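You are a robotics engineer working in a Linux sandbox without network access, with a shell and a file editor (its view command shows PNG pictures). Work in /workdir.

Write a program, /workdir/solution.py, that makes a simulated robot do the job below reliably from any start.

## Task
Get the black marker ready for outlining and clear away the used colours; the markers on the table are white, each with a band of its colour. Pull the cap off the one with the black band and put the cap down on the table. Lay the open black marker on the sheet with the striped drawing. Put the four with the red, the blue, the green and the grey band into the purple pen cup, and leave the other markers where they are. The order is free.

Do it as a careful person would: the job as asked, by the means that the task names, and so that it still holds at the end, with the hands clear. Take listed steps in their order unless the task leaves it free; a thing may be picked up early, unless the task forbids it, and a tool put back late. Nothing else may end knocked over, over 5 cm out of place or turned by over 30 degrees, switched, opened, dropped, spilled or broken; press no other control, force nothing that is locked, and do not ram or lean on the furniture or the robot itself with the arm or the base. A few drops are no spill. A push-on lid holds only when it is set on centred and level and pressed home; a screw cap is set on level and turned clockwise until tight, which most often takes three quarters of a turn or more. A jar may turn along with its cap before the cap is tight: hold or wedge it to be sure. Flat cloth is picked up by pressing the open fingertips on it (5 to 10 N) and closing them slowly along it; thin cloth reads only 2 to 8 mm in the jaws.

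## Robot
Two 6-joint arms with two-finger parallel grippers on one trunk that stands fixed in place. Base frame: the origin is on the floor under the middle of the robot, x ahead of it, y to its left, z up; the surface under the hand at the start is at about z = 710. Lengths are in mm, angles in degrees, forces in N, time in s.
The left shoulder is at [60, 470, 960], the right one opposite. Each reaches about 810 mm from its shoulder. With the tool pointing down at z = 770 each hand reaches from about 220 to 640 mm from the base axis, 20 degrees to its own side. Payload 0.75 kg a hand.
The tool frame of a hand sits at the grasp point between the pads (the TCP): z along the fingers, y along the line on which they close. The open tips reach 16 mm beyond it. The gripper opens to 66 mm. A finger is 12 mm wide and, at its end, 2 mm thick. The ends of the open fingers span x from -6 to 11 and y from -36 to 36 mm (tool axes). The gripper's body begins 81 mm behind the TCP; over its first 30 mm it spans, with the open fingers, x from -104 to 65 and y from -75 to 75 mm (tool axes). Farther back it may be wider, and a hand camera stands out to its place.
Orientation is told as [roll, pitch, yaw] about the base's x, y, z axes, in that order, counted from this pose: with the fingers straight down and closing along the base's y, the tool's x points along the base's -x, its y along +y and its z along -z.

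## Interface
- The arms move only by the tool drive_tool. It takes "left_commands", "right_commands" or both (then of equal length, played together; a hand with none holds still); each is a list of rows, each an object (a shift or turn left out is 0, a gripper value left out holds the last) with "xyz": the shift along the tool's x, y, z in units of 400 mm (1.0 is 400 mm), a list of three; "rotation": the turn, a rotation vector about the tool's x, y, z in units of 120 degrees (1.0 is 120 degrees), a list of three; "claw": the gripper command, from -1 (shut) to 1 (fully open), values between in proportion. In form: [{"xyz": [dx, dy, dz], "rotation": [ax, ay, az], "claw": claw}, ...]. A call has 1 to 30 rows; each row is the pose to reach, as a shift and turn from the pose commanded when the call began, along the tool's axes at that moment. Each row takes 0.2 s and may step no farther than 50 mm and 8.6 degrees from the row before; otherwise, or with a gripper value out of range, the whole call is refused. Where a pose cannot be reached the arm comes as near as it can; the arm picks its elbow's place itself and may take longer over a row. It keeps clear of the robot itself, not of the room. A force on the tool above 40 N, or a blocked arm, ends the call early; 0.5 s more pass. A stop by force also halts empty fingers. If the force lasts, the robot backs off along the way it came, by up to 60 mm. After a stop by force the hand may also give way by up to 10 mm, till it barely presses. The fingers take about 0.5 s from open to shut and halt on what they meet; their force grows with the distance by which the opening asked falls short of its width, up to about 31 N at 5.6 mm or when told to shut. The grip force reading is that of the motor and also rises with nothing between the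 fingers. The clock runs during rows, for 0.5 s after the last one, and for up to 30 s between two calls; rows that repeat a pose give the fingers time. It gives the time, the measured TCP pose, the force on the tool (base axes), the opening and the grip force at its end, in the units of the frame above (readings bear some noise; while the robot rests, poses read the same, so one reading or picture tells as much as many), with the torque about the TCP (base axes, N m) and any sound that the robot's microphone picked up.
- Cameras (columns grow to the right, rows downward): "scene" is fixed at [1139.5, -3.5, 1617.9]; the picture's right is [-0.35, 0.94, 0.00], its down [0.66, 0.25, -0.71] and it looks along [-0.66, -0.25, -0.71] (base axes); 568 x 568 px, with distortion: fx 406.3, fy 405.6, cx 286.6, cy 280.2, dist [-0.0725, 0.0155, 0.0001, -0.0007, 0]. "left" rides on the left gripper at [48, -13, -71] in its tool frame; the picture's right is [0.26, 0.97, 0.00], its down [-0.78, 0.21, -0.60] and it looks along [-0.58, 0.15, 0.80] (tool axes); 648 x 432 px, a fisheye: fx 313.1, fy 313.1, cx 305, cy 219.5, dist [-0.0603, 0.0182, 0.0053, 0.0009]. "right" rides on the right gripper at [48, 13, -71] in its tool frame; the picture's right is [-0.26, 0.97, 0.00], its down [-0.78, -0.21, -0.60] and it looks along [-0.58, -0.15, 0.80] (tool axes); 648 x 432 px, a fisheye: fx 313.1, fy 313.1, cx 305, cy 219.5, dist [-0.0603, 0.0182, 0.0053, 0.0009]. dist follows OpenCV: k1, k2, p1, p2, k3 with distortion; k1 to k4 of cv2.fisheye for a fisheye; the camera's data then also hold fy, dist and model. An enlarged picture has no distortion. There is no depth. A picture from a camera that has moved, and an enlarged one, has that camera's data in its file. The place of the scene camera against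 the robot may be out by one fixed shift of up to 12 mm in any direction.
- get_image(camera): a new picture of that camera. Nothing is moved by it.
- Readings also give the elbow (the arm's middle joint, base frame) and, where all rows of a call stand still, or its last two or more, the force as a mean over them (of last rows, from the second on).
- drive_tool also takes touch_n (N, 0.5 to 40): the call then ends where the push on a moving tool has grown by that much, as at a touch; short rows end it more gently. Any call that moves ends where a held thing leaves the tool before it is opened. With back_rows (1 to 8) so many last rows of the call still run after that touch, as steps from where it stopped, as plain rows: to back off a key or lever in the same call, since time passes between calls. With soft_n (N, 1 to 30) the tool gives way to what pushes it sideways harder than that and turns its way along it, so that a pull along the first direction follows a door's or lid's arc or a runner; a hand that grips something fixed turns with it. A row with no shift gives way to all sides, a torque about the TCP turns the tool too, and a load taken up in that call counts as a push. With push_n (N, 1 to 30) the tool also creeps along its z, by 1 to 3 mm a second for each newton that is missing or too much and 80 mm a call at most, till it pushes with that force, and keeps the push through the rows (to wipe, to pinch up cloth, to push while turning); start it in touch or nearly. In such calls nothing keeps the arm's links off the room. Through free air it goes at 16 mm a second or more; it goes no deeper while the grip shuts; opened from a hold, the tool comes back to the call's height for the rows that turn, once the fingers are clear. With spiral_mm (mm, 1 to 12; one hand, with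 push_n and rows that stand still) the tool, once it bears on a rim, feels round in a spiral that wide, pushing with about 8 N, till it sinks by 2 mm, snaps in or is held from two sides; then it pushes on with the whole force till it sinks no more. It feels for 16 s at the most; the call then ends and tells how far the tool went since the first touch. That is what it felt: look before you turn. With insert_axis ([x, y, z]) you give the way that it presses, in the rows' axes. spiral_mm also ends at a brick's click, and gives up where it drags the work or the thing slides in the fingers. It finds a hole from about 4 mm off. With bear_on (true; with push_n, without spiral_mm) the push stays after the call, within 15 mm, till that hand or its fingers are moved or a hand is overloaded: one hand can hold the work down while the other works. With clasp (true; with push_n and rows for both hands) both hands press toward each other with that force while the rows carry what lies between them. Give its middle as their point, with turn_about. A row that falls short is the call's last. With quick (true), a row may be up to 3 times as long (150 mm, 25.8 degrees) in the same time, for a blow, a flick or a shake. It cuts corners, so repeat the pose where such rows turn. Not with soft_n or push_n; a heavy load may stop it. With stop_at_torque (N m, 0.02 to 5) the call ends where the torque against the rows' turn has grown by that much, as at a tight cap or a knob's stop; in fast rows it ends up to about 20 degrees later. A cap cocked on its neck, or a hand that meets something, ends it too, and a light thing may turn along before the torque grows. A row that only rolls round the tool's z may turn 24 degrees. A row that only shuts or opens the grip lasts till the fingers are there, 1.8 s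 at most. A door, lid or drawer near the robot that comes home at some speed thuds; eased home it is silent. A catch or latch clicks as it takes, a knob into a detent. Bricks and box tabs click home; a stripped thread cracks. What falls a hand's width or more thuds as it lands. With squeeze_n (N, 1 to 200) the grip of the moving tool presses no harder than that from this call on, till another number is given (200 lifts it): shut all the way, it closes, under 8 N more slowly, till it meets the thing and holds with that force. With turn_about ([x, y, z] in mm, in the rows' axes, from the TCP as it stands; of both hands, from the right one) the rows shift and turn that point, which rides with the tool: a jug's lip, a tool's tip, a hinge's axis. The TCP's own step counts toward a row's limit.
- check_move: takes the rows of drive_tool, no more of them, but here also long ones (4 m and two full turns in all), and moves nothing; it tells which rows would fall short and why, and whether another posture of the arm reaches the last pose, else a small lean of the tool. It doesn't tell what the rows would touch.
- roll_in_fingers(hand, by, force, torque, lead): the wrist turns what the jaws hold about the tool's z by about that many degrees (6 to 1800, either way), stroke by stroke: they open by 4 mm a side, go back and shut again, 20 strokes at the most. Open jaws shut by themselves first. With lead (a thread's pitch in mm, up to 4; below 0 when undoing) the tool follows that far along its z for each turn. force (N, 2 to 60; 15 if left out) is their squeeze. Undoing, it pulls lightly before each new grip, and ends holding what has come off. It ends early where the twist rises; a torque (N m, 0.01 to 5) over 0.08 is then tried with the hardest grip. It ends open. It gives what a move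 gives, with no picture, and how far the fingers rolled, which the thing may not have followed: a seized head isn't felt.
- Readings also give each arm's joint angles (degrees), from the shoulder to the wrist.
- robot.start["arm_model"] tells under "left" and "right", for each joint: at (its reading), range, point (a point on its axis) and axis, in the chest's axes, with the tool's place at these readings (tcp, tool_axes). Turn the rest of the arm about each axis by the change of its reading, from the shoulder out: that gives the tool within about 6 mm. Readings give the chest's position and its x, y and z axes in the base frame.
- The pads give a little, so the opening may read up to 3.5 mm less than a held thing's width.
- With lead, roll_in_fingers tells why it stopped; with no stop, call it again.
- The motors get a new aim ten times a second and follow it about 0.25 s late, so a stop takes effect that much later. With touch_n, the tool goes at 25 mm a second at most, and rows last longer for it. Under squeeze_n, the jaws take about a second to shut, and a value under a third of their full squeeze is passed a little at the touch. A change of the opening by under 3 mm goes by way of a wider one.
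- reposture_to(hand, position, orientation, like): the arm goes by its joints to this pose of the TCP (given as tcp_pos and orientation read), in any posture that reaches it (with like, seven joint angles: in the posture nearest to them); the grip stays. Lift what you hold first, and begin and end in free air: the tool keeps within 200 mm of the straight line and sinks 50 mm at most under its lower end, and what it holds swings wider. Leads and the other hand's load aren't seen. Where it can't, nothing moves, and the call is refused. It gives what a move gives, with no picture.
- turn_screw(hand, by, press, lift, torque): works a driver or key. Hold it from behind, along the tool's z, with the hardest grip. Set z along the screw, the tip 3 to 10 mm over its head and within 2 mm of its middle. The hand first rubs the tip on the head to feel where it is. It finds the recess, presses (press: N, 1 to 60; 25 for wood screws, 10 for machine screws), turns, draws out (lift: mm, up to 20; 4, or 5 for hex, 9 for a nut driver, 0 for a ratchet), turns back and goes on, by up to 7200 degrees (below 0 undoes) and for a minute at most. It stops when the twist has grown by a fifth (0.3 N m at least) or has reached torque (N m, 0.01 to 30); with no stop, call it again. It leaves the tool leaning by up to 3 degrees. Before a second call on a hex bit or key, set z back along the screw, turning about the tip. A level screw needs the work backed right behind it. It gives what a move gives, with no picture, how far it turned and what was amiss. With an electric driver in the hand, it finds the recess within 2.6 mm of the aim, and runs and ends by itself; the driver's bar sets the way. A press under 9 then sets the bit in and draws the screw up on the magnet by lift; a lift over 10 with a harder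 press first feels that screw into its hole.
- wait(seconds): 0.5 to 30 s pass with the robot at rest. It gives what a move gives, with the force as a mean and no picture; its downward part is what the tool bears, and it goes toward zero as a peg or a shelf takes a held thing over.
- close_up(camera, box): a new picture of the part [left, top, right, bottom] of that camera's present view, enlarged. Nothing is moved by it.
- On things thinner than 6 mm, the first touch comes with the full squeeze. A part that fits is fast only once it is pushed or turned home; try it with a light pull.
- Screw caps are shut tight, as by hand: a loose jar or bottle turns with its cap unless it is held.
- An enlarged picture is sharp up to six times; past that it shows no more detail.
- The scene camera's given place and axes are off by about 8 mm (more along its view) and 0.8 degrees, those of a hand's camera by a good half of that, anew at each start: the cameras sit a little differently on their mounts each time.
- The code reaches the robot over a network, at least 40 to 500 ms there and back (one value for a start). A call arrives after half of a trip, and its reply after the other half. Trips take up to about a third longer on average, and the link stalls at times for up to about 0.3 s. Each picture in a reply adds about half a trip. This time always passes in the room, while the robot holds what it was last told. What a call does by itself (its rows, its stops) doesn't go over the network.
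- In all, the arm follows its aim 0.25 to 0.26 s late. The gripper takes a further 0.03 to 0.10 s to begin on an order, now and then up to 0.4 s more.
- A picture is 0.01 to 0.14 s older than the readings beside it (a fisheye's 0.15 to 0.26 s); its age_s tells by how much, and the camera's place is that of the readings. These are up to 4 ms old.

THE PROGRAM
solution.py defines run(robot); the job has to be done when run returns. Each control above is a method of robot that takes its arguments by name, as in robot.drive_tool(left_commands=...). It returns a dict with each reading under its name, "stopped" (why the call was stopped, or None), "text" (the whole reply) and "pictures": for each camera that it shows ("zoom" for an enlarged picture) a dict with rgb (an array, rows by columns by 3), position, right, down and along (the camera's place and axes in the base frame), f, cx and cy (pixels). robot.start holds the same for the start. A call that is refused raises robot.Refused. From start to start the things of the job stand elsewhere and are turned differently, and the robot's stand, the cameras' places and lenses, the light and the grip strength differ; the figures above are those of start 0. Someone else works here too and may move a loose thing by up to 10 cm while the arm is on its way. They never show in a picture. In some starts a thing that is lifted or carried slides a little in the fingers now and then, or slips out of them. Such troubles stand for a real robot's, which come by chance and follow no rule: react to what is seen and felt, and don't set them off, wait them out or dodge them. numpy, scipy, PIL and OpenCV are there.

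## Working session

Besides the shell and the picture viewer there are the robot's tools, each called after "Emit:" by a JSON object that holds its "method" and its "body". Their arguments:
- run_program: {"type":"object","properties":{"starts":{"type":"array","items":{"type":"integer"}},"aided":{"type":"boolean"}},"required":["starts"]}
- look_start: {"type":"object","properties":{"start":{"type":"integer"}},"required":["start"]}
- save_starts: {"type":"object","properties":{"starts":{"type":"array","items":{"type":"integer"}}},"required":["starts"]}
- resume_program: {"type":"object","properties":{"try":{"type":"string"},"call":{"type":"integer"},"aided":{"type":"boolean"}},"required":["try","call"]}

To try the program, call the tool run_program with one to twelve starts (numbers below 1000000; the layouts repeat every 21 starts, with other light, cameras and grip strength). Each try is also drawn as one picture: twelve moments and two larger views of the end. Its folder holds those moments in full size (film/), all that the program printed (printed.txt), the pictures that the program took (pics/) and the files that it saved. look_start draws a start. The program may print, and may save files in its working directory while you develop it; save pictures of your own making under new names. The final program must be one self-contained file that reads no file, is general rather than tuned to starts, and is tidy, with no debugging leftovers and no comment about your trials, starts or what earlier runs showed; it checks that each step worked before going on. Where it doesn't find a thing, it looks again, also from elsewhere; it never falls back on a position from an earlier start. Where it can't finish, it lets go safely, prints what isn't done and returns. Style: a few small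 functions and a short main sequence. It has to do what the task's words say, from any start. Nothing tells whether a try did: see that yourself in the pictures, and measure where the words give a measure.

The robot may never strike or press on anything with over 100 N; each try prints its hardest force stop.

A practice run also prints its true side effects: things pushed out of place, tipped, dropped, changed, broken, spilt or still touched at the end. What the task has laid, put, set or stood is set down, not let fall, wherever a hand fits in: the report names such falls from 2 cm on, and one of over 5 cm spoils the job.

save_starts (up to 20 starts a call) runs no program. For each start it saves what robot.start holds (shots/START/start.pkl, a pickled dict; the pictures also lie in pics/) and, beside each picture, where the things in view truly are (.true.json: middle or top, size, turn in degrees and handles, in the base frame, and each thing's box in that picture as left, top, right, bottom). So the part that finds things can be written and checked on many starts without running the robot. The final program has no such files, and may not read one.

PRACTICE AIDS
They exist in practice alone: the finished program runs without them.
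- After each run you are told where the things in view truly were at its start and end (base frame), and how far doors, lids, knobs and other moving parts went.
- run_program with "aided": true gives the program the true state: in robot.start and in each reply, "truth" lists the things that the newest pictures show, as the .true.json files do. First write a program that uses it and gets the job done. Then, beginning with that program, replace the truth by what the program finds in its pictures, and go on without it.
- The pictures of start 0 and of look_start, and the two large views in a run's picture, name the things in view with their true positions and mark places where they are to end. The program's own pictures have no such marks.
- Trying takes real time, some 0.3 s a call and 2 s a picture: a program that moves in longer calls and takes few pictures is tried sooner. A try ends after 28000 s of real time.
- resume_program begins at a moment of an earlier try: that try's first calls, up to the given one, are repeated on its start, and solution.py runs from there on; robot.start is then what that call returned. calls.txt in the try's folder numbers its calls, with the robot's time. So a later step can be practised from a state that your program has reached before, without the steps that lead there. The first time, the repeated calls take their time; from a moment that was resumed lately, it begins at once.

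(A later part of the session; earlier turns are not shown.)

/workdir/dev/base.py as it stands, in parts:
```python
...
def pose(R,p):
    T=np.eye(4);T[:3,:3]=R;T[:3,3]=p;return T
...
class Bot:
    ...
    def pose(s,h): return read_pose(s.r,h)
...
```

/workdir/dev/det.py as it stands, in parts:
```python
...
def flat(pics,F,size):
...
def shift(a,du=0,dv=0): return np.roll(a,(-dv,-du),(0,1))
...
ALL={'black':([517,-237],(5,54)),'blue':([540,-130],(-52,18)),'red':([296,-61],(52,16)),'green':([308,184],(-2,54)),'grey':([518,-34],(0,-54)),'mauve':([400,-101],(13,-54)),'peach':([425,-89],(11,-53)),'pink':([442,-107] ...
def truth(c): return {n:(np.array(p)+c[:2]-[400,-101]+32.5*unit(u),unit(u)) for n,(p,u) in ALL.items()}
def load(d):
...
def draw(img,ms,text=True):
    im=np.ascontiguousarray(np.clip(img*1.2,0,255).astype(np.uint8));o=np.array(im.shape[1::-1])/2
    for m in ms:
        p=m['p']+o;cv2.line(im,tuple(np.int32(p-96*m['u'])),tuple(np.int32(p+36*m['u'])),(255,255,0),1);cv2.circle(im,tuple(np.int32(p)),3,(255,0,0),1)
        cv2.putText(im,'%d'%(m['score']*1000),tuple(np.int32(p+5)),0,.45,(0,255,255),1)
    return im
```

View /tmp/a.png

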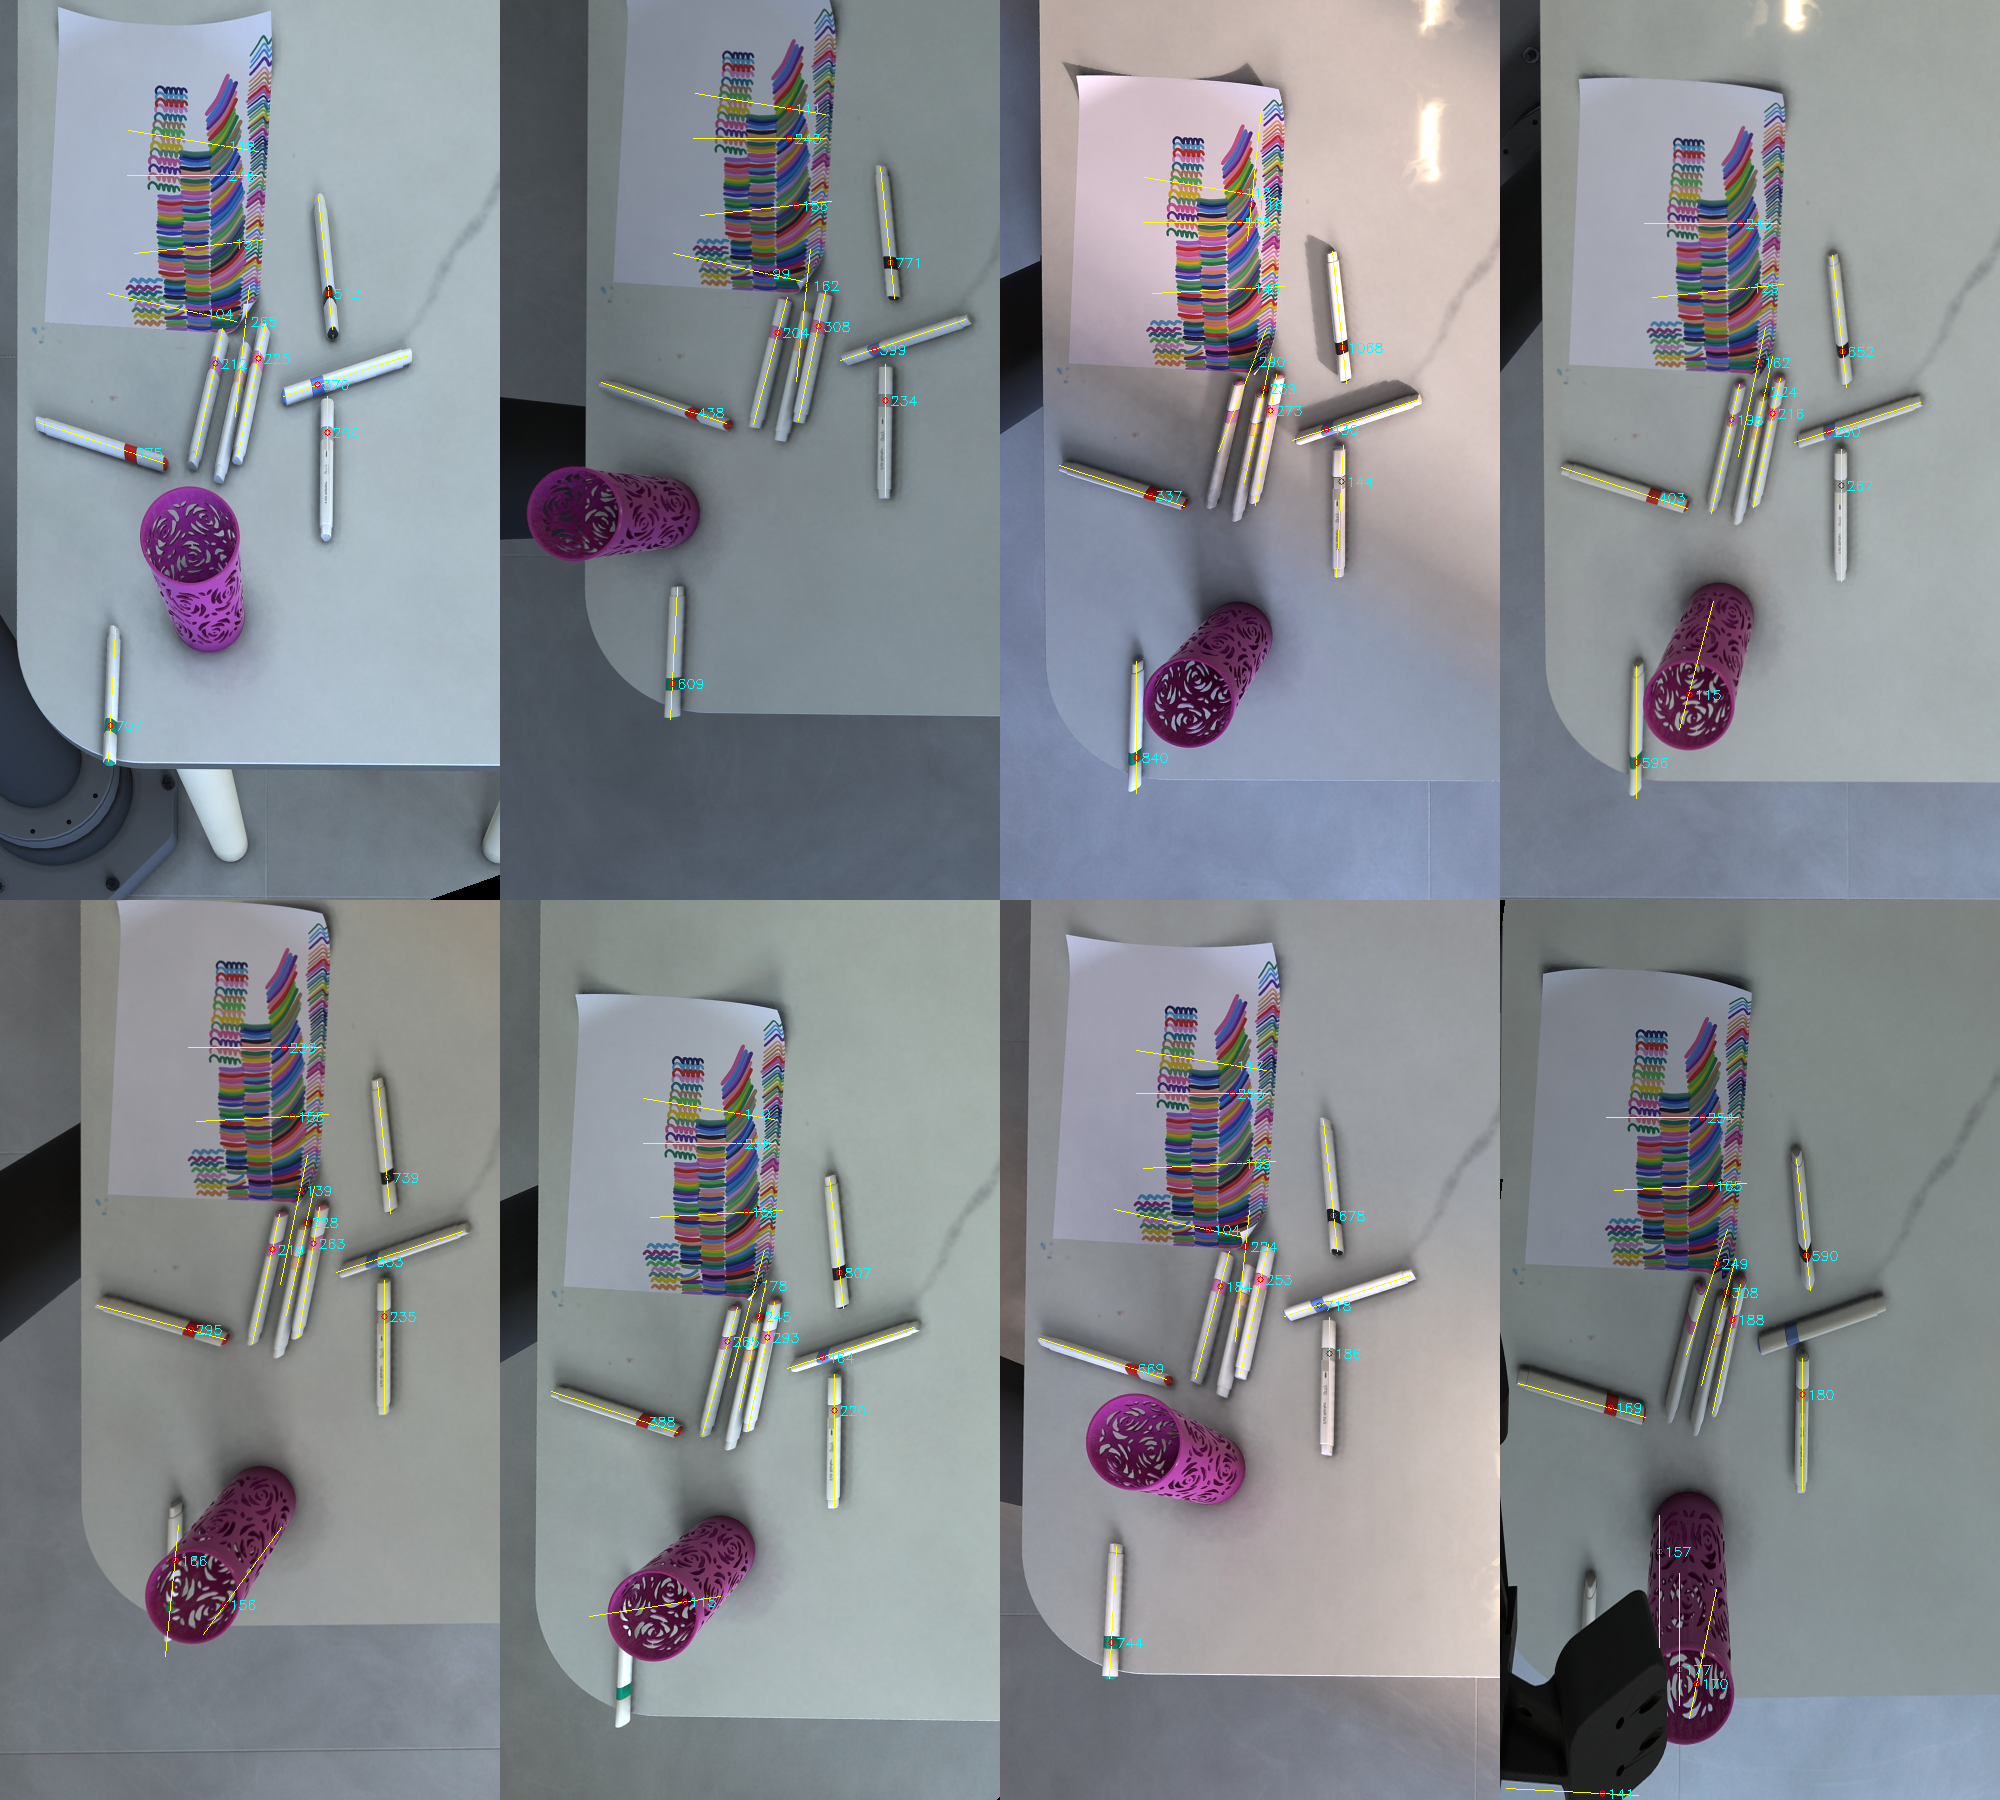

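```bash
cd /workdir/dev; cat > det2.py <<'E'
from det import *
def rod_map(lum,ok):
    P=cv2.blur(lum,(22,1));best=0
    E=np.abs(shift(P,0,1)-shift(P,0,-1));E=cv2.blur(cv2.dilate(E,np.ones((3,1))),(1,3))
    dark=cv2.erode(P,np.ones((5,1)));bright=cv2.dilate(P,np.ones((7,1)))
    for r in (6,8,10):
        ridge=bright-np.maximum(shift(dark,0,-r-1),shift(dark,0,r+1))
        best=np.maximum(best,np.maximum(ridge,0)*np.sqrt(shift(E,0,-r)*shift(E,0,r)))
    return np.sqrt(best)*(cv2.blur(ok,(22,9))>.9)
def find(img,ok,angles=range(0,180,3),nmax=12):
    L=np.dstack([np.log(img+8),ok]).astype(np.float32);h,w=ok.shape
    cands=[]
    for ang in angles:
        c,s=np.cos(np.radians(ang)),np.sin(np.radians(ang))
        size=np.array([abs(c)*w+abs(s)*h+100,abs(s)*w+abs(c)*h+20]).astype(int)
        A=np.array([[c,-s],[s,c]]);A=np.c_[A,[w/2,h/2]-A@size/2]
        W=cv2.warpAffine(L,A,tuple(size),flags=cv2.INTER_LINEAR|cv2.WARP_INVERSE_MAP);C=np.ascontiguousarray(W[...,:3])
        bar=rod_map(C@np.float32([1/3]*3),W[...,3])
        band=cv2.blur(C,(11,9));side=cv2.blur(C,(13,9))
        S=cv2.blur(C,(3,5));G=np.abs(shift(S,1)-shift(S,-1))@np.float32([1/3]*3);rough=cv2.blur(G,(11,3))
        for sg in(1,-1):
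            segs=np.stack([shift(bar,sg*d) for d in(20,-22,-48,-76)])
            body=segs.min(0)
            v,u=np.nonzero(body>.015)
            if not len(v): continue
            at=lambda a,d:a[v,(u+sg*d)%size[0]]
            ref=np.stack([at(side,d) for d in(17,-17,-32,-47,-62,-77)])
            white=np.median(ref,0)
            col=at(band,0)-(ref[0]+ref[2])/2
            dip=np.minimum(*[np.linalg.norm(np.minimum(at(band,0)-r,0),axis=1) for r in(ref[0],(ref[1]+ref[2])/2)])
            ro=np.stack([at(rough,d) for d in(20,-21,-32,-43,-54,-65,-76)]).mean(0)
            spread=np.abs(ref-white).mean((0,2))
            sat=np.ptp(white,axis=1)
            b=np.exp(np.log(segs[:,v,u]).mean(0))
            sc=np.sqrt(b)*dip/(.02+ro+spread/2)*(sat<.55)
            M=np.zeros(body.shape,np.float32);M[v,u]=sc
            for i in np.nonzero((sc>=cv2.dilate(M,np.ones((9,15)))[v,u])&(sc>.1))[0]:
                cands.append(dict(score=sc[i]/100,p=A@[u[i],v[i],1]-[w/2,h/2],u=sg*np.array([c,s]),col=col[i],bar=b[i],minbar=body[v[i],u[i]],dip=dip[i],ro=ro[i],spread=spread[i],sat=sat[i],white=white[i]))
    out=[];taken=np.zeros((0,2))
    for m in sorted(cands,key=lambda m:-m['score']):
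        pts=m['p']+np.arange(-92,34,3)[:,None]*m['u']
        if len(taken) and (np.linalg.norm(pts[:,None]-taken,axis=-1).min(1)<9).mean()>.15: continue
        out.append(m);taken=np.r_[taken,pts]
        if len(out)>=nmax: break
    return out
def label(ms,T,o):
    """match to truth after the best shift"""
    best=None
    for m in ms:
        for n,(p,u) in T.items():
            d=p-m['p']-o
            if np.linalg.norm(d)>45 or u@m['u']<.98: continue
            lab=[min([(np.linalg.norm(q['p']+o+d-pp)+(0 if uu@q['u']>.97 else 99),nn) for nn,(pp,uu) in T.items()]) for q in ms]
            k=sum(max(0,1-(e/14)**2)*min(q['score'],.02) for (e,_),q in zip(lab,ms))
            if best is None or k>best[0]: best=(k,[nn if e<14 else '-' for e,nn in lab])
    return best[1] if best else ['-']*len(ms)
E
cat > a7.py <<'E'
from det2 import *
from multiprocessing import Pool
def job(s):
    cv2.setNumThreads(1)
    t,scene,hand=load(f'007_start{s}');T=truth(t['c']);out=[]
    F=pose(np.eye(3),[440,-30,716])
    img,ok=flat(scene,F,(500,900));ms=find(img,ok);out.append((s,'scene',None,ms,label(ms,T,F[:2,3]),img.astype(np.uint8)))
    for h,kind,c,r in hand:
        F=pose(np.eye(3),t['c']+[30,20,0]);size=(420,480)
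        if kind=='hover': F=pose(np.eye(3),[*r[h+'_tcp_pos'][:2],716]);size=(320,320)
        img,ok=flat([c],F,size);ms=find(img,ok);out.append((s,kind,h,ms,label(ms,T,F[:2,3]),(img*ok[...,None]).astype(np.uint8)))
    return out
if __name__=='__main__':
    R=sum(Pool(2).map(job,(1,2,3,4,5,7,9,11)),[]);pickle.dump(R,open('/tmp/R.pkl','wb'))
    for kind in('scene','plain','zoom','hover'):
        print(kind,sum(r[1]==kind for r in R))
        for n in [*ALL,'-']:
            sc=sorted(int(m['score']*1000) for r in R if r[1]==kind for m,l in zip(r[3],r[4]) if l==n)
            print('  ',n,len(sc),sc[:10] if n!='-' else sc[-14:],np.median(sc) if sc else '')
E
time python3 a7.py
```

```text
scene 8
   black 8 [315, 340, 354, 398, 401, 518, 527, 610] 399.5
   blue 8 [115, 115, 141, 149, 195, 201, 214, 240] 172.0
   red 8 [204, 211, 240, 244, 258, 264, 275, 281] 251.0
   green 5 [265, 290, 316, 317, 376] 316.0
   grey 8 [40, 41, 44, 59, 70, 74, 76, 86] 64.5
   mauve 8 [52, 59, 97, 101, 101, 103, 107, 121] 101.0
   peach 5 [47, 57, 74, 75, 80] 74.0
   pink 8 [69, 72, 87, 88, 96, 110, 113, 125] 92.0
   - 38 [42, 42, 44, 44, 46, 51, 61, 63, 65, 65, 67, 67, 74, 86] 39.0
plain 64
   black 40 [132, 135, 141, 148, 155, 169, 179, 180, 181, 184] 237.0
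   blue 33 [89, 108, 109, 110, 111, 114, 116, 123, 124, 126] 142.0
   red 30 [37, 112, 159, 161, 174, 177, 197, 208, 211, 213] 228.0
   green 0 [] 
   grey 30 [27, 29, 30, 33, 37, 37, 37, 39, 42, 42] 53.0
   mauve 58 [36, 52, 56, 58, 61, 62, 66, 67, 73, 74] 87.0
   peach 49 [47, 47, 49, 51, 54, 55, 56, 60, 60, 61] 71.0
   pink 51 [30, 34, 43, 46, 48, 52, 52, 55, 57, 58] 79.0
   - 474 [245, 249, 251, 251, 252, 253, 266, 279, 302, 336, 344, 345, 361, 462] 34.0
zoom 64
   black 37 [76, 153, 154, 179, 181, 184, 201, 225, 230, 241] 259.0
   blue 36 [41, 101, 101, 131, 133, 135, 138, 142, 143, 144] 164.5
   red 33 [129, 141, 199, 225, 228, 235, 235, 245, 247, 248] 263.0
   green 0 [] 
   grey 41 [30, 34, 36, 37, 38, 39, 39, 41, 43, 44] 59.0
   mauve 61 [61, 63, 64, 64, 65, 66, 69, 72, 74, 81] 95.0
   peach 59 [7, 59, 63, 65, 67, 69, 71, 72, 74, 74] 86.0
   pink 48 [51, 54, 55, 59, 60, 64, 65, 73, 74, 75] 88.0
   - 453 [240, 247, 249, 267, 269, 272, 276, 285, 320, 325, 343, 386, 484, 604] 34.0
hover 46
   black 8 [206, 241, 263, 274, 282, 299, 300, 313] 278.0
   blue 21 [79, 83, 98, 99, 101, 109, 113, 116, 121, 126] 129.0
   red 7 [110, 194, 195, 205, 216, 218, 232] 205.0
   green 8 [213, 217, 222, 237, 252, 260, 266, 279] 244.5
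   grey 13 [15, 29, 29, 29, 30, 30, 35, 36, 42, 44] 35.0
   mauve 6 [64, 75, 76, 78, 83, 105] 77.0
   peach 5 [18, 54, 79, 80, 91] 79.0
   pink 4 [13, 92, 101, 126] 96.5
   - 364 [134, 144, 148, 152, 159, 165, 168, 171, 176, 176, 184, 206, 207, 287] 18.0
real	2m32.044s
user	4m51.195s
sys	0m3.462s
```

```bash
cd /workdir; ls; ls dev runs; cat dev/base.py
```

```text
dev
mont.py
pics
runs
shots
solution.py
start0
dev:
a1.py
a2.py
a3.py
a4.py
a5.py
a6.py
a7.py
base.py
det.py
det2.py
e1.py
e2.py
e3.py
e4.py

runs:
003_start0
004_start0
004_start3
004_start6
005_start8
006_start21
006_start24
007_start1
007_start11
007_start2
007_start3
007_start4
007_start5
007_start7
007_start9
import numpy as np, cv2, pickle
from scipy.spatial.transform import Rotation as Rot
DOWN=np.diag([-1.,1.,-1.])
def unit(v): return np.asarray(v,float)/np.linalg.norm(v)
def rot(axis,deg): return Rot.from_rotvec(unit(axis)*np.radians(deg)).as_matrix()
def pose(R,p):
    T=np.eye(4);T[:3,:3]=R;T[:3,3]=p;return T
def read_pose(r,h): return pose(Rot.from_euler('xyz',r[h+'_orientation'],degrees=True).as_matrix()@DOWN,r[h+'_tcp_pos'])
def fk(m,q,chest=(0,0,960)):
    T=np.eye(4)
    for p,a,d in zip(m['point'],m['axis'],np.asarray(q)-m['at']):
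        if np.any(a):
            R=rot(a,d);T=T@pose(R,p-R@p)
    T=T@pose(np.array(m['tool_axes']).T,m['tcp']);T[:3,3]+=chest
    return T
def project(c,P):
    X=(np.asarray(P,float)-c['position'])@np.array([c['right'],c['down'],c['along']]).T
    z=np.maximum(X[...,2],1e-3);x,y=X[...,0]/z,X[...,1]/z
    k=c.get('dist')
    if c.get('model')=='fisheye':
        r=np.hypot(x,y)+1e-9;t=np.arctan(r);t2=t*t
        s=t*(1+t2*(k[0]+t2*(k[1]+t2*(k[2]+t2*k[3]))))/r;x,y=x*s,y*s
    elif k is not None:
        r2=x*x+y*y;s=1+r2*(k[0]+r2*(k[1]+r2*k[4]))
        x,y=x*s+2*k[2]*x*y+k[3]*(r2+2*x*x),y*s+k[2]*(r2+2*y*y)+2*k[3]*x*y
    return np.stack([c['f']*x+c['cx'],c.get('fy',c['f'])*y+c['cy']],-1)
class Bot:
    def __init__(s,robot): s.robot=robot;s.r=dict(robot.start);s.log=[]
    def note(s,kind,r):
        s.r.update(r); s.log.append((kind,{k:v for k,v in s.r.items() if k not in('pictures','text')},r.get('pictures'))); return r
    def pose(s,h): return read_pose(s.r,h)
    def move(s,h,T,claw=None,step=30,turn=6,hold=0,**kw):
        D=np.linalg.inv(s.pose(h))@T
        v=Rot.from_matrix(D[:3,:3]).as_rotvec(degrees=True);p=D[:3,3]
        n=int(max(np.linalg.norm(p)/step,np.linalg.norm(v)/turn))+1
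        n=min(n,30-hold)
        rows=[{'xyz':list(p*min(1,i/n)/400),'rotation':list(v*min(1,i/n)/120)} for i in range(1,n+1+hold)]
        if claw is not None:
            for r in rows: r['claw']=claw
        return s.note('move',s.robot.drive_tool(**{h+'_commands':rows},**kw))
    def pic(s,c): return s.note('pic',s.robot.get_image(camera=c))['pictures'][c]
    def zoom(s,c,box): return s.note('zoom_'+c,s.robot.close_up(camera=c,box=[int(b) for b in box]))['pictures']['zoom']
    def save(s): pickle.dump(s.log,open('log.pkl','wb'))
def tool(yaw,tilt=0,roll=0):
    return rot([0,0,1],yaw)@rot([0,1,0],-tilt)@rot([1,0,0],roll)@DOWN
def rays(c,uv):
    K=np.array([[c['f'],0,c['cx']],[0,c.get('fy',c['f']),c['cy']],[0,0,1]]);uv=np.asarray(uv,float).reshape(-1,1,2)
    if c.get('model')=='fisheye': n=cv2.fisheye.undistortPoints(uv,K,np.asarray(c['dist'],float))
    else: n=cv2.undistortPoints(uv,K,np.asarray(c.get('dist',np.zeros(5)),float))
    return np.c_[n.reshape(-1,2),np.ones(len(uv))]@np.array([c['right'],c['down'],c['along']])
SHOULDER={'left':np.array([60.,470.,960.]),'right':np.array([60.,-470.,960.])}
UPPER,FORE,HAND,CROOK=305.9,300.,200.,11.3
FLANGE=np.array([[0.,0,1],[0,1,0],[-1,0,0]])
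LOW=np.array([-170,-60,25,-170,14,-170]);HIGH=np.array([170,68,150,170,122,170])
def forward(h,q):
    a,b=np.radians([q[1]+CROOK,q[1]+q[2]])
    w=rot([0,0,1],q[0])@[UPPER*np.sin(a)+FORE*np.sin(b),0,UPPER*np.cos(a)+FORE*np.cos(b)]
    R=(Rot.from_euler('ZY',[q[0],q[1]+q[2]-90],degrees=True)*Rot.from_euler('XYX',q[3:],degrees=True)).as_matrix()@FLANGE
    return pose(R,SHOULDER[h]+w+HAND*R[:,2])
def joints(h,T):
    x,y,z=T[:3,3]-HAND*T[:3,2]-SHOULDER[h];d=np.sqrt(x*x+y*y+z*z)
    corner=lambda a,b,c:np.degrees(np.arccos(np.clip((a*a+b*b-c*c)/(2*a*b),-1,1)))
    q0=np.degrees(np.arctan2(y,x));q1=np.degrees(np.arccos(z/d))-corner(UPPER,d,FORE)-CROOK;q2=180-corner(UPPER,FORE,d)+CROOK
    W=Rot.from_euler('ZY',[q0,q1+q2-90],degrees=True).inv()*Rot.from_matrix(T[:3,:3]@FLANGE.T)
    return np.r_[q0,q1,q2,W.as_euler('XYX',degrees=True)]
def margin(h,T):
    q=joints(h,T);return min((q-LOW).min(),(HIGH-q).min())
def travel(b,h,T):
    T0=b.pose(h);q0,q1=joints(h,T0),joints(h,T)
    n=int(max(np.abs(q1-q0).sum()/7,np.linalg.norm(T[:3,3]-T0[:3,3])/30))+2
    path=[T0]
    for t in np.linspace(0,1,n+1)[1:]:
        P=forward(h,q0+t*(q1-q0));P[2,3]=max(P[2,3],T0[2,3]+t*(T[2,3]-T0[2,3]));path.append(P)
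    for i in range(0,n,20):
        D=[np.linalg.inv(path[i])@P for P in path[i+1:i+21]]
        r=b.note('move',b.robot.drive_tool(**{h+'_commands':[{'xyz':list(d[:3,3]/400),'rotation':list(Rot.from_matrix(d[:3,:3]).as_rotvec(degrees=True)/120)} for d in D]}))
        if r['stopped']: print('stopped',r['stopped'])
```

```bash
cd /workdir; cat dev/e4.py; cat dev/det.py; cat dev/det2.py; cat dev/a7.py
```

```text
UP=np.array([0,0,1.])
def grasp(B,u,s,f,tilt,roll):
    R=np.array([-f,np.cross(-UP,-f),-UP]).T@rot([1,0,0],roll)@rot([0,1,0],-tilt)
    return pose(R,B+s*u-R@[1,0,11+tilt/12])
def back(T,d): return pose(T[:3,:3],T[:3,3]-d*T[:3,2])
def look(h,p,dist,lean,spin):
    d=p-SHOULDER[h];az=np.degrees(np.arctan2(d[1],d[0]))
    for extra in range(0,50,5):
        R=tool(az,lean+extra)@rot([0,0,1],spin)
        T=pose(R,p-R@([48,0,-71]+dist*unit([-.33,0,1])))
        if margin(h,T)>0 and T[2,3]>860: return T
CAP={'black':(5,54),'cornflower blue':(-52,18),'red':(52,16),'emerald green':(-2,54),'grey':(0,-54)}
def run(robot):
    b=Bot(robot)
    tr={t['name']:t for t in robot.start['truth']}
    c=np.array(tr['mauve marker']['centre'])
    M={n:np.array(o)+c-[400,-101,716] for n,o in {'black':[517,-237,716],'cornflower blue':[540,-130,716],'red':[296,-61,716],'emerald green':[308,184,716],'grey':[518,-34,716]}.items()}
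    cup=np.array(tr['pen cup']['centre'])
    sc=robot.start['pictures']['scene']
    park={h:pose(tool(0),[280,SHOULDER[h][1],1050]) for h in SHOULDER}
    for h in park: travel(b,h,park[h])
    b.pic('scene')
    for x in (330,560):
        for y in (-400,-160,80,320):
            uv=project(sc,[[x+i,y+j,716] for i in(-125,125) for j in(-130,130)]);m=(uv.max(0)+uv.min(0))/2;r=np.ptp(uv,axis=0).max()/2
            b.zoom('scene',np.clip([*(m-r),*(m+r)],0,567))
    for h in SHOULDER:
        for p,lean,spin in ((c+[50,0,0],-15,0),(c+[-20,0,0],10,90),(c+[0,0,0],10,-90),(c+[30,0,0],35,160)):
            T=look(h,p,250,lean,spin)
            if T is None: print('no look',h,lean);continue
            travel(b,h,T);b.move(h,T,hold=1);b.pic(h);b.zoom(h,[130,0,480,300])
        for n in (('black','cornflower blue','grey') if h=='right' else ('red','emerald green','grey')):
            u=unit(np.r_[CAP[n],0]);B=M[n]+32.5*u;best=None
            for s,f in (((18,-u),(-76,u)) if n!='black' else ((-50,u),)):
                for tilt in(0,15,30):
                    for roll in(0,-12,12):
                        T=grasp(B,u,s,f,tilt,roll);mg=min(margin(h,T),margin(h,back(T,70)))
                        if mg>0 and (best is None or abs(tilt-15)+2*abs(roll)<best[0]): best=(abs(tilt-15)+2*abs(roll),T)
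            if best is None: continue
            T=back(best[1],70)
            travel(b,h,back(T,80));b.move(h,T,hold=1);b.move(h,T,hold=1);b.pic(h);b.move(h,back(T,80))
        travel(b,h,park[h])
    b.log.append(('truth',{'M':M,'cup':cup,'c':c},None))
    b.save()
import sys; sys.path.insert(0,'/workdir/dev')
from base import *
from scipy import ndimage as ndi
UP=np.array([0,0,1.])
def finger_sections(gap,side):
    return [np.array([[1+a*(6+.3*d),side*(gap/2+b*min(2+.36*d,24)),17-d] for a in(-1,1) for b in(0,1)]) for d in range(0,90,8)]
def finger_mask(c,T,gap,grow=25):
    m=np.zeros(c['rgb'].shape[:2],np.uint8)
    for side in(-1,1):
        S=[project(c,s@T[:3,:3].T+T[:3,3]) for s in finger_sections(gap,side)]
        for a,b in zip(S,S[1:]): cv2.fillConvexPoly(m,cv2.convexHull(np.clip(np.r_[a,b],-9999,9999).astype(np.int32)),1)
    return cv2.dilate(m,np.ones((grow,grow),np.uint8))>0
def flat(pics,F,size):
    X,Y=np.meshgrid(np.arange(2*size[0])/2-size[0]/2-.25,np.arange(2*size[1])/2-size[1]/2-.25)
    P=X[...,None]*F[:3,0]+Y[...,None]*F[:3,1]+F[:3,3]
    tot=np.zeros(X.shape+(4,),np.float32)
    for c in pics:
        uv=project(c,P).astype(np.float32)
        w=ndi.distance_transform_edt(np.pad(~c.get('hidden',np.zeros(c['rgb'].shape[:2],bool)),1))[1:-1,1:-1]
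        tot+=cv2.remap(np.dstack([c['rgb']*w[...,None],w]).astype(np.float32),uv[...,0],uv[...,1],cv2.INTER_LINEAR)
    tot=cv2.resize(tot,tuple(size),interpolation=cv2.INTER_AREA)
    return tot[...,:3]/(tot[...,3:]+1e-6),tot[...,3]>.5
def shift(a,du=0,dv=0): return np.roll(a,(-dv,-du),(0,1))
def scores(W,ok):
    """W: log rgb; cap toward +u. returns dict of maps for both directions"""
    lum=W.mean(-1)
    P=cv2.blur(lum,(24,1))
    dark=cv2.erode(P,np.ones((7,1)));bright=cv2.dilate(P,np.ones((7,1)))
    ridge=bright-np.maximum(shift(dark,0,-7),shift(dark,0,7))
    E=np.abs(shift(P,0,1)-shift(P,0,-1));E=cv2.blur(cv2.dilate(E,np.ones((3,1))),(1,3))
    edge=np.sqrt(shift(E,0,-6)*shift(E,0,7))
    bar=np.sqrt(np.maximum(ridge,0)*edge)*(cv2.blur(ok,(24,9))>.9)
    band=cv2.blur(W,(11,9));side=cv2.blur(W,(17,9))
    return bar,band,side
def find(img,ok,angles=range(0,180,3),nmax=12):
    L=np.dstack([np.log(img+8),ok]).astype(np.float32);h,w=ok.shape
    cands=[]
    for ang in angles:
        c,s=np.cos(np.radians(ang)),np.sin(np.radians(ang))
        size=np.array([abs(c)*w+abs(s)*h+100,abs(s)*w+abs(c)*h+20]).astype(int)
        A=np.array([[c,-s],[s,c]]);A=np.c_[A,[w/2,h/2]-A@size/2]
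        W=cv2.warpAffine(L,A,tuple(size),flags=cv2.INTER_LINEAR|cv2.WARP_INVERSE_MAP)
        bar,band,side=scores(W[...,:3],W[...,3])
        for sg in(1,-1):
            segs=np.stack([shift(bar,sg*d) for d in(20,-22,-48,-76)])
            body=segs.min(0)
            v,u=np.nonzero(body>.02)
            if not len(v): continue
            at=lambda a,d:a[v,(u+sg*d)%size[0]]
            ref=np.stack([at(side,d) for d in(17,-17,-35,-55,-78)])
            white=np.median(ref,0)
            col=at(band,0)-white
            dip=np.minimum(*[np.linalg.norm(np.minimum(at(band,0)-r,0),axis=1) for r in(ref[0],(ref[1]+ref[2])/2)])
            tint=np.ptp(ref-ref.mean(-1,keepdims=True),axis=0).max(-1)
            sat=np.ptp(white,axis=1)
            b=np.exp(np.log(segs[:,v,u]).mean(0))
            sc=b*np.minimum(dip,.5+dip/2)*(tint<.2)*(sat<.55)
            M=np.zeros(body.shape,np.float32);M[v,u]=sc
            for i in np.nonzero((sc>=cv2.dilate(M,np.ones((9,15)))[v,u])&(sc>.004))[0]:
                cands.append(dict(score=sc[i],p=A@[u[i],v[i],1]-[w/2,h/2],u=sg*np.array([c,s]),col=col[i],bar=b[i],minbar=body[v[i],u[i]],dip=dip[i],tint=tint[i],sat=sat[i],white=white[i]))
    out=[];taken=np.zeros((0,2))
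    for m in sorted(cands,key=lambda m:-m['score']):
        pts=m['p']+np.arange(-92,34,3)[:,None]*m['u']
        if len(taken) and (np.linalg.norm(pts[:,None]-taken,axis=-1).min(1)<9).mean()>.15: continue
        out.append(m);taken=np.r_[taken,pts]
        if len(out)>=nmax: break
    return out
ALL={'black':([517,-237],(5,54)),'blue':([540,-130],(-52,18)),'red':([296,-61],(52,16)),'green':([308,184],(-2,54)),'grey':([518,-34],(0,-54)),'mauve':([400,-101],(13,-54)),'peach':([425,-89],(11,-53)),'pink':([442,-107],(11,-54))}
def truth(c): return {n:(np.array(p)+c[:2]-[400,-101]+32.5*unit(u),unit(u)) for n,(p,u) in ALL.items()}
def load(d):
    log=pickle.load(open(f'/workdir/runs/{d}/log.pkl','rb'));t=log[-1][1]
    scene=[p['zoom'] for k,r,p in log if k=='zoom_scene'];hand=[]
    for k,r,p in log:
        if k in('zoom_left','zoom_right') or (k=='pic' and 'scene' not in p):
            h=k[5:] if k!='pic' else list(p)[0];c=dict(list(p.values())[0]);T=read_pose(r,h)
            c['hidden']=(finger_mask(c,T,r[h+'_finger_gap'],45)&(c['rgb'].max(-1)<85))|(c['rgb'].max(-1)<2)
            hand.append((h,'zoom' if k!='pic' else 'plain' if T[2,3]>830 else 'hover',c,r))
    return t,scene,hand
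def draw(img,ms,text=True):
    im=np.ascontiguousarray(np.clip(img*1.2,0,255).astype(np.uint8));o=np.array(im.shape[1::-1])/2
    for m in ms:
        p=m['p']+o;cv2.line(im,tuple(np.int32(p-96*m['u'])),tuple(np.int32(p+36*m['u'])),(255,255,0),1);cv2.circle(im,tuple(np.int32(p)),3,(255,0,0),1)
        cv2.putText(im,'%d'%(m['score']*1000),tuple(np.int32(p+5)),0,.45,(0,255,255),1)
    return im
from det import *
def rod_map(lum,ok):
    P=cv2.blur(lum,(22,1));best=0
    E=np.abs(shift(P,0,1)-shift(P,0,-1));E=cv2.blur(cv2.dilate(E,np.ones((3,1))),(1,3))
    dark=cv2.erode(P,np.ones((5,1)));bright=cv2.dilate(P,np.ones((7,1)))
    for r in (6,8,10):
        ridge=bright-np.maximum(shift(dark,0,-r-1),shift(dark,0,r+1))
        best=np.maximum(best,np.maximum(ridge,0)*np.sqrt(shift(E,0,-r)*shift(E,0,r)))
    return np.sqrt(best)*(cv2.blur(ok,(22,9))>.9)
def find(img,ok,angles=range(0,180,3),nmax=12):
    L=np.dstack([np.log(img+8),ok]).astype(np.float32);h,w=ok.shape
    cands=[]
    for ang in angles:
        c,s=np.cos(np.radians(ang)),np.sin(np.radians(ang))
        size=np.array([abs(c)*w+abs(s)*h+100,abs(s)*w+abs(c)*h+20]).astype(int)
        A=np.array([[c,-s],[s,c]]);A=np.c_[A,[w/2,h/2]-A@size/2]
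        W=cv2.warpAffine(L,A,tuple(size),flags=cv2.INTER_LINEAR|cv2.WARP_INVERSE_MAP);C=np.ascontiguousarray(W[...,:3])
        bar=rod_map(C@np.float32([1/3]*3),W[...,3])
        band=cv2.blur(C,(11,9));side=cv2.blur(C,(13,9))
        S=cv2.blur(C,(3,5));G=np.abs(shift(S,1)-shift(S,-1))@np.float32([1/3]*3);rough=cv2.blur(G,(11,3))
        for sg in(1,-1):
            segs=np.stack([shift(bar,sg*d) for d in(20,-22,-48,-76)])
            body=segs.min(0)
            v,u=np.nonzero(body>.015)
            if not len(v): continue
            at=lambda a,d:a[v,(u+sg*d)%size[0]]
            ref=np.stack([at(side,d) for d in(17,-17,-32,-47,-62,-77)])
            white=np.median(ref,0)
            col=at(band,0)-(ref[0]+ref[2])/2
            dip=np.minimum(*[np.linalg.norm(np.minimum(at(band,0)-r,0),axis=1) for r in(ref[0],(ref[1]+ref[2])/2)])
            ro=np.stack([at(rough,d) for d in(20,-21,-32,-43,-54,-65,-76)]).mean(0)
            spread=np.abs(ref-white).mean((0,2))
            sat=np.ptp(white,axis=1)
            b=np.exp(np.log(segs[:,v,u]).mean(0))
            sc=np.sqrt(b)*dip/(.02+ro+spread/2)*(sat<.55)
            M=np.zeros(body.shape,np.float32);M[v,u]=sc
            for i in np.nonzero((sc>=cv2.dilate(M,np.ones((9,15)))[v,u])&(sc>.1))[0]:
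                cands.append(dict(score=sc[i]/100,p=A@[u[i],v[i],1]-[w/2,h/2],u=sg*np.array([c,s]),col=col[i],bar=b[i],minbar=body[v[i],u[i]],dip=dip[i],ro=ro[i],spread=spread[i],sat=sat[i],white=white[i]))
    out=[];taken=np.zeros((0,2))
    for m in sorted(cands,key=lambda m:-m['score']):
        pts=m['p']+np.arange(-92,34,3)[:,None]*m['u']
        if len(taken) and (np.linalg.norm(pts[:,None]-taken,axis=-1).min(1)<9).mean()>.15: continue
        out.append(m);taken=np.r_[taken,pts]
        if len(out)>=nmax: break
    return out
def label(ms,T,o):
    """match to truth after the best shift"""
    best=None
    for m in ms:
        for n,(p,u) in T.items():
            d=p-m['p']-o
            if np.linalg.norm(d)>45 or u@m['u']<.98: continue
            lab=[min([(np.linalg.norm(q['p']+o+d-pp)+(0 if uu@q['u']>.97 else 99),nn) for nn,(pp,uu) in T.items()]) for q in ms]
            k=sum(max(0,1-(e/14)**2)*min(q['score'],.02) for (e,_),q in zip(lab,ms))
            if best is None or k>best[0]: best=(k,[nn if e<14 else '-' for e,nn in lab])
    return best[1] if best else ['-']*len(ms)
from det2 import *
from multiprocessing import Pool
def job(s):
    cv2.setNumThreads(1)
    t,scene,hand=load(f'007_start{s}');T=truth(t['c']);out=[]
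    F=pose(np.eye(3),[440,-30,716])
    img,ok=flat(scene,F,(500,900));ms=find(img,ok);out.append((s,'scene',None,ms,label(ms,T,F[:2,3]),img.astype(np.uint8)))
    for h,kind,c,r in hand:
        F=pose(np.eye(3),t['c']+[30,20,0]);size=(420,480)
        if kind=='hover': F=pose(np.eye(3),[*r[h+'_tcp_pos'][:2],716]);size=(320,320)
        img,ok=flat([c],F,size);ms=find(img,ok);out.append((s,kind,h,ms,label(ms,T,F[:2,3]),(img*ok[...,None]).astype(np.uint8)))
    return out
if __name__=='__main__':
    R=sum(Pool(2).map(job,(1,2,3,4,5,7,9,11)),[]);pickle.dump(R,open('/tmp/R.pkl','wb'))
    for kind in('scene','plain','zoom','hover'):
        print(kind,sum(r[1]==kind for r in R))
        for n in [*ALL,'-']:
            sc=sorted(int(m['score']*1000) for r in R if r[1]==kind for m,l in zip(r[3],r[4]) if l==n)
            print('  ',n,len(sc),sc[:10] if n!='-' else sc[-14:],np.median(sc) if sc else '')
```

View /workdir/start0/pics/000_scene.png

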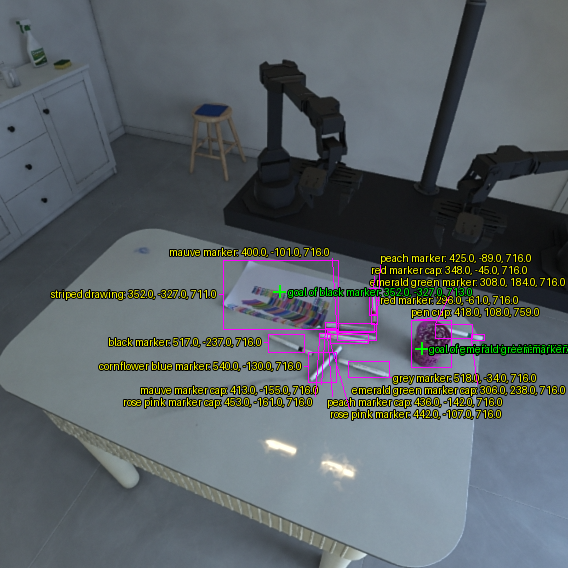

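```bash
cd /workdir/dev; ls -la /tmp/R.pkl; cat > a8.py <<'E'
from det2 import *
R=pickle.load(open('/tmp/R.pkl','rb'))
bad=sorted([(m['score'],i,j) for i,r in enumerate(R) for j,(m,l) in enumerate(zip(r[3],r[4])) if l=='-' and r[1]!='scene'],reverse=True)[:20]
tiles=[]
for sc,i,j in bad:
    r=R[i];im=draw(r[5].astype(float),[r[3][j]]);t=np.zeros((320,280,3),np.uint8);t[:]=cv2.resize(im,(280,320),interpolation=cv2.INTER_AREA)
    cv2.putText(t,f'{r[0]} {r[1]} {r[2][0]} {sc*1000:.0f}',(3,14),0,.45,(0,255,0),1);tiles.append(t)
cv2.imwrite('/tmp/o.png',np.vstack([np.hstack(tiles[k:k+5]) for k in range(0,20,5)])[...,::-1])
E
python3 a8.py
```

```text
-rw-r--r-- 1 agent agent 103075389 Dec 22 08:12 /tmp/R.pkl
```

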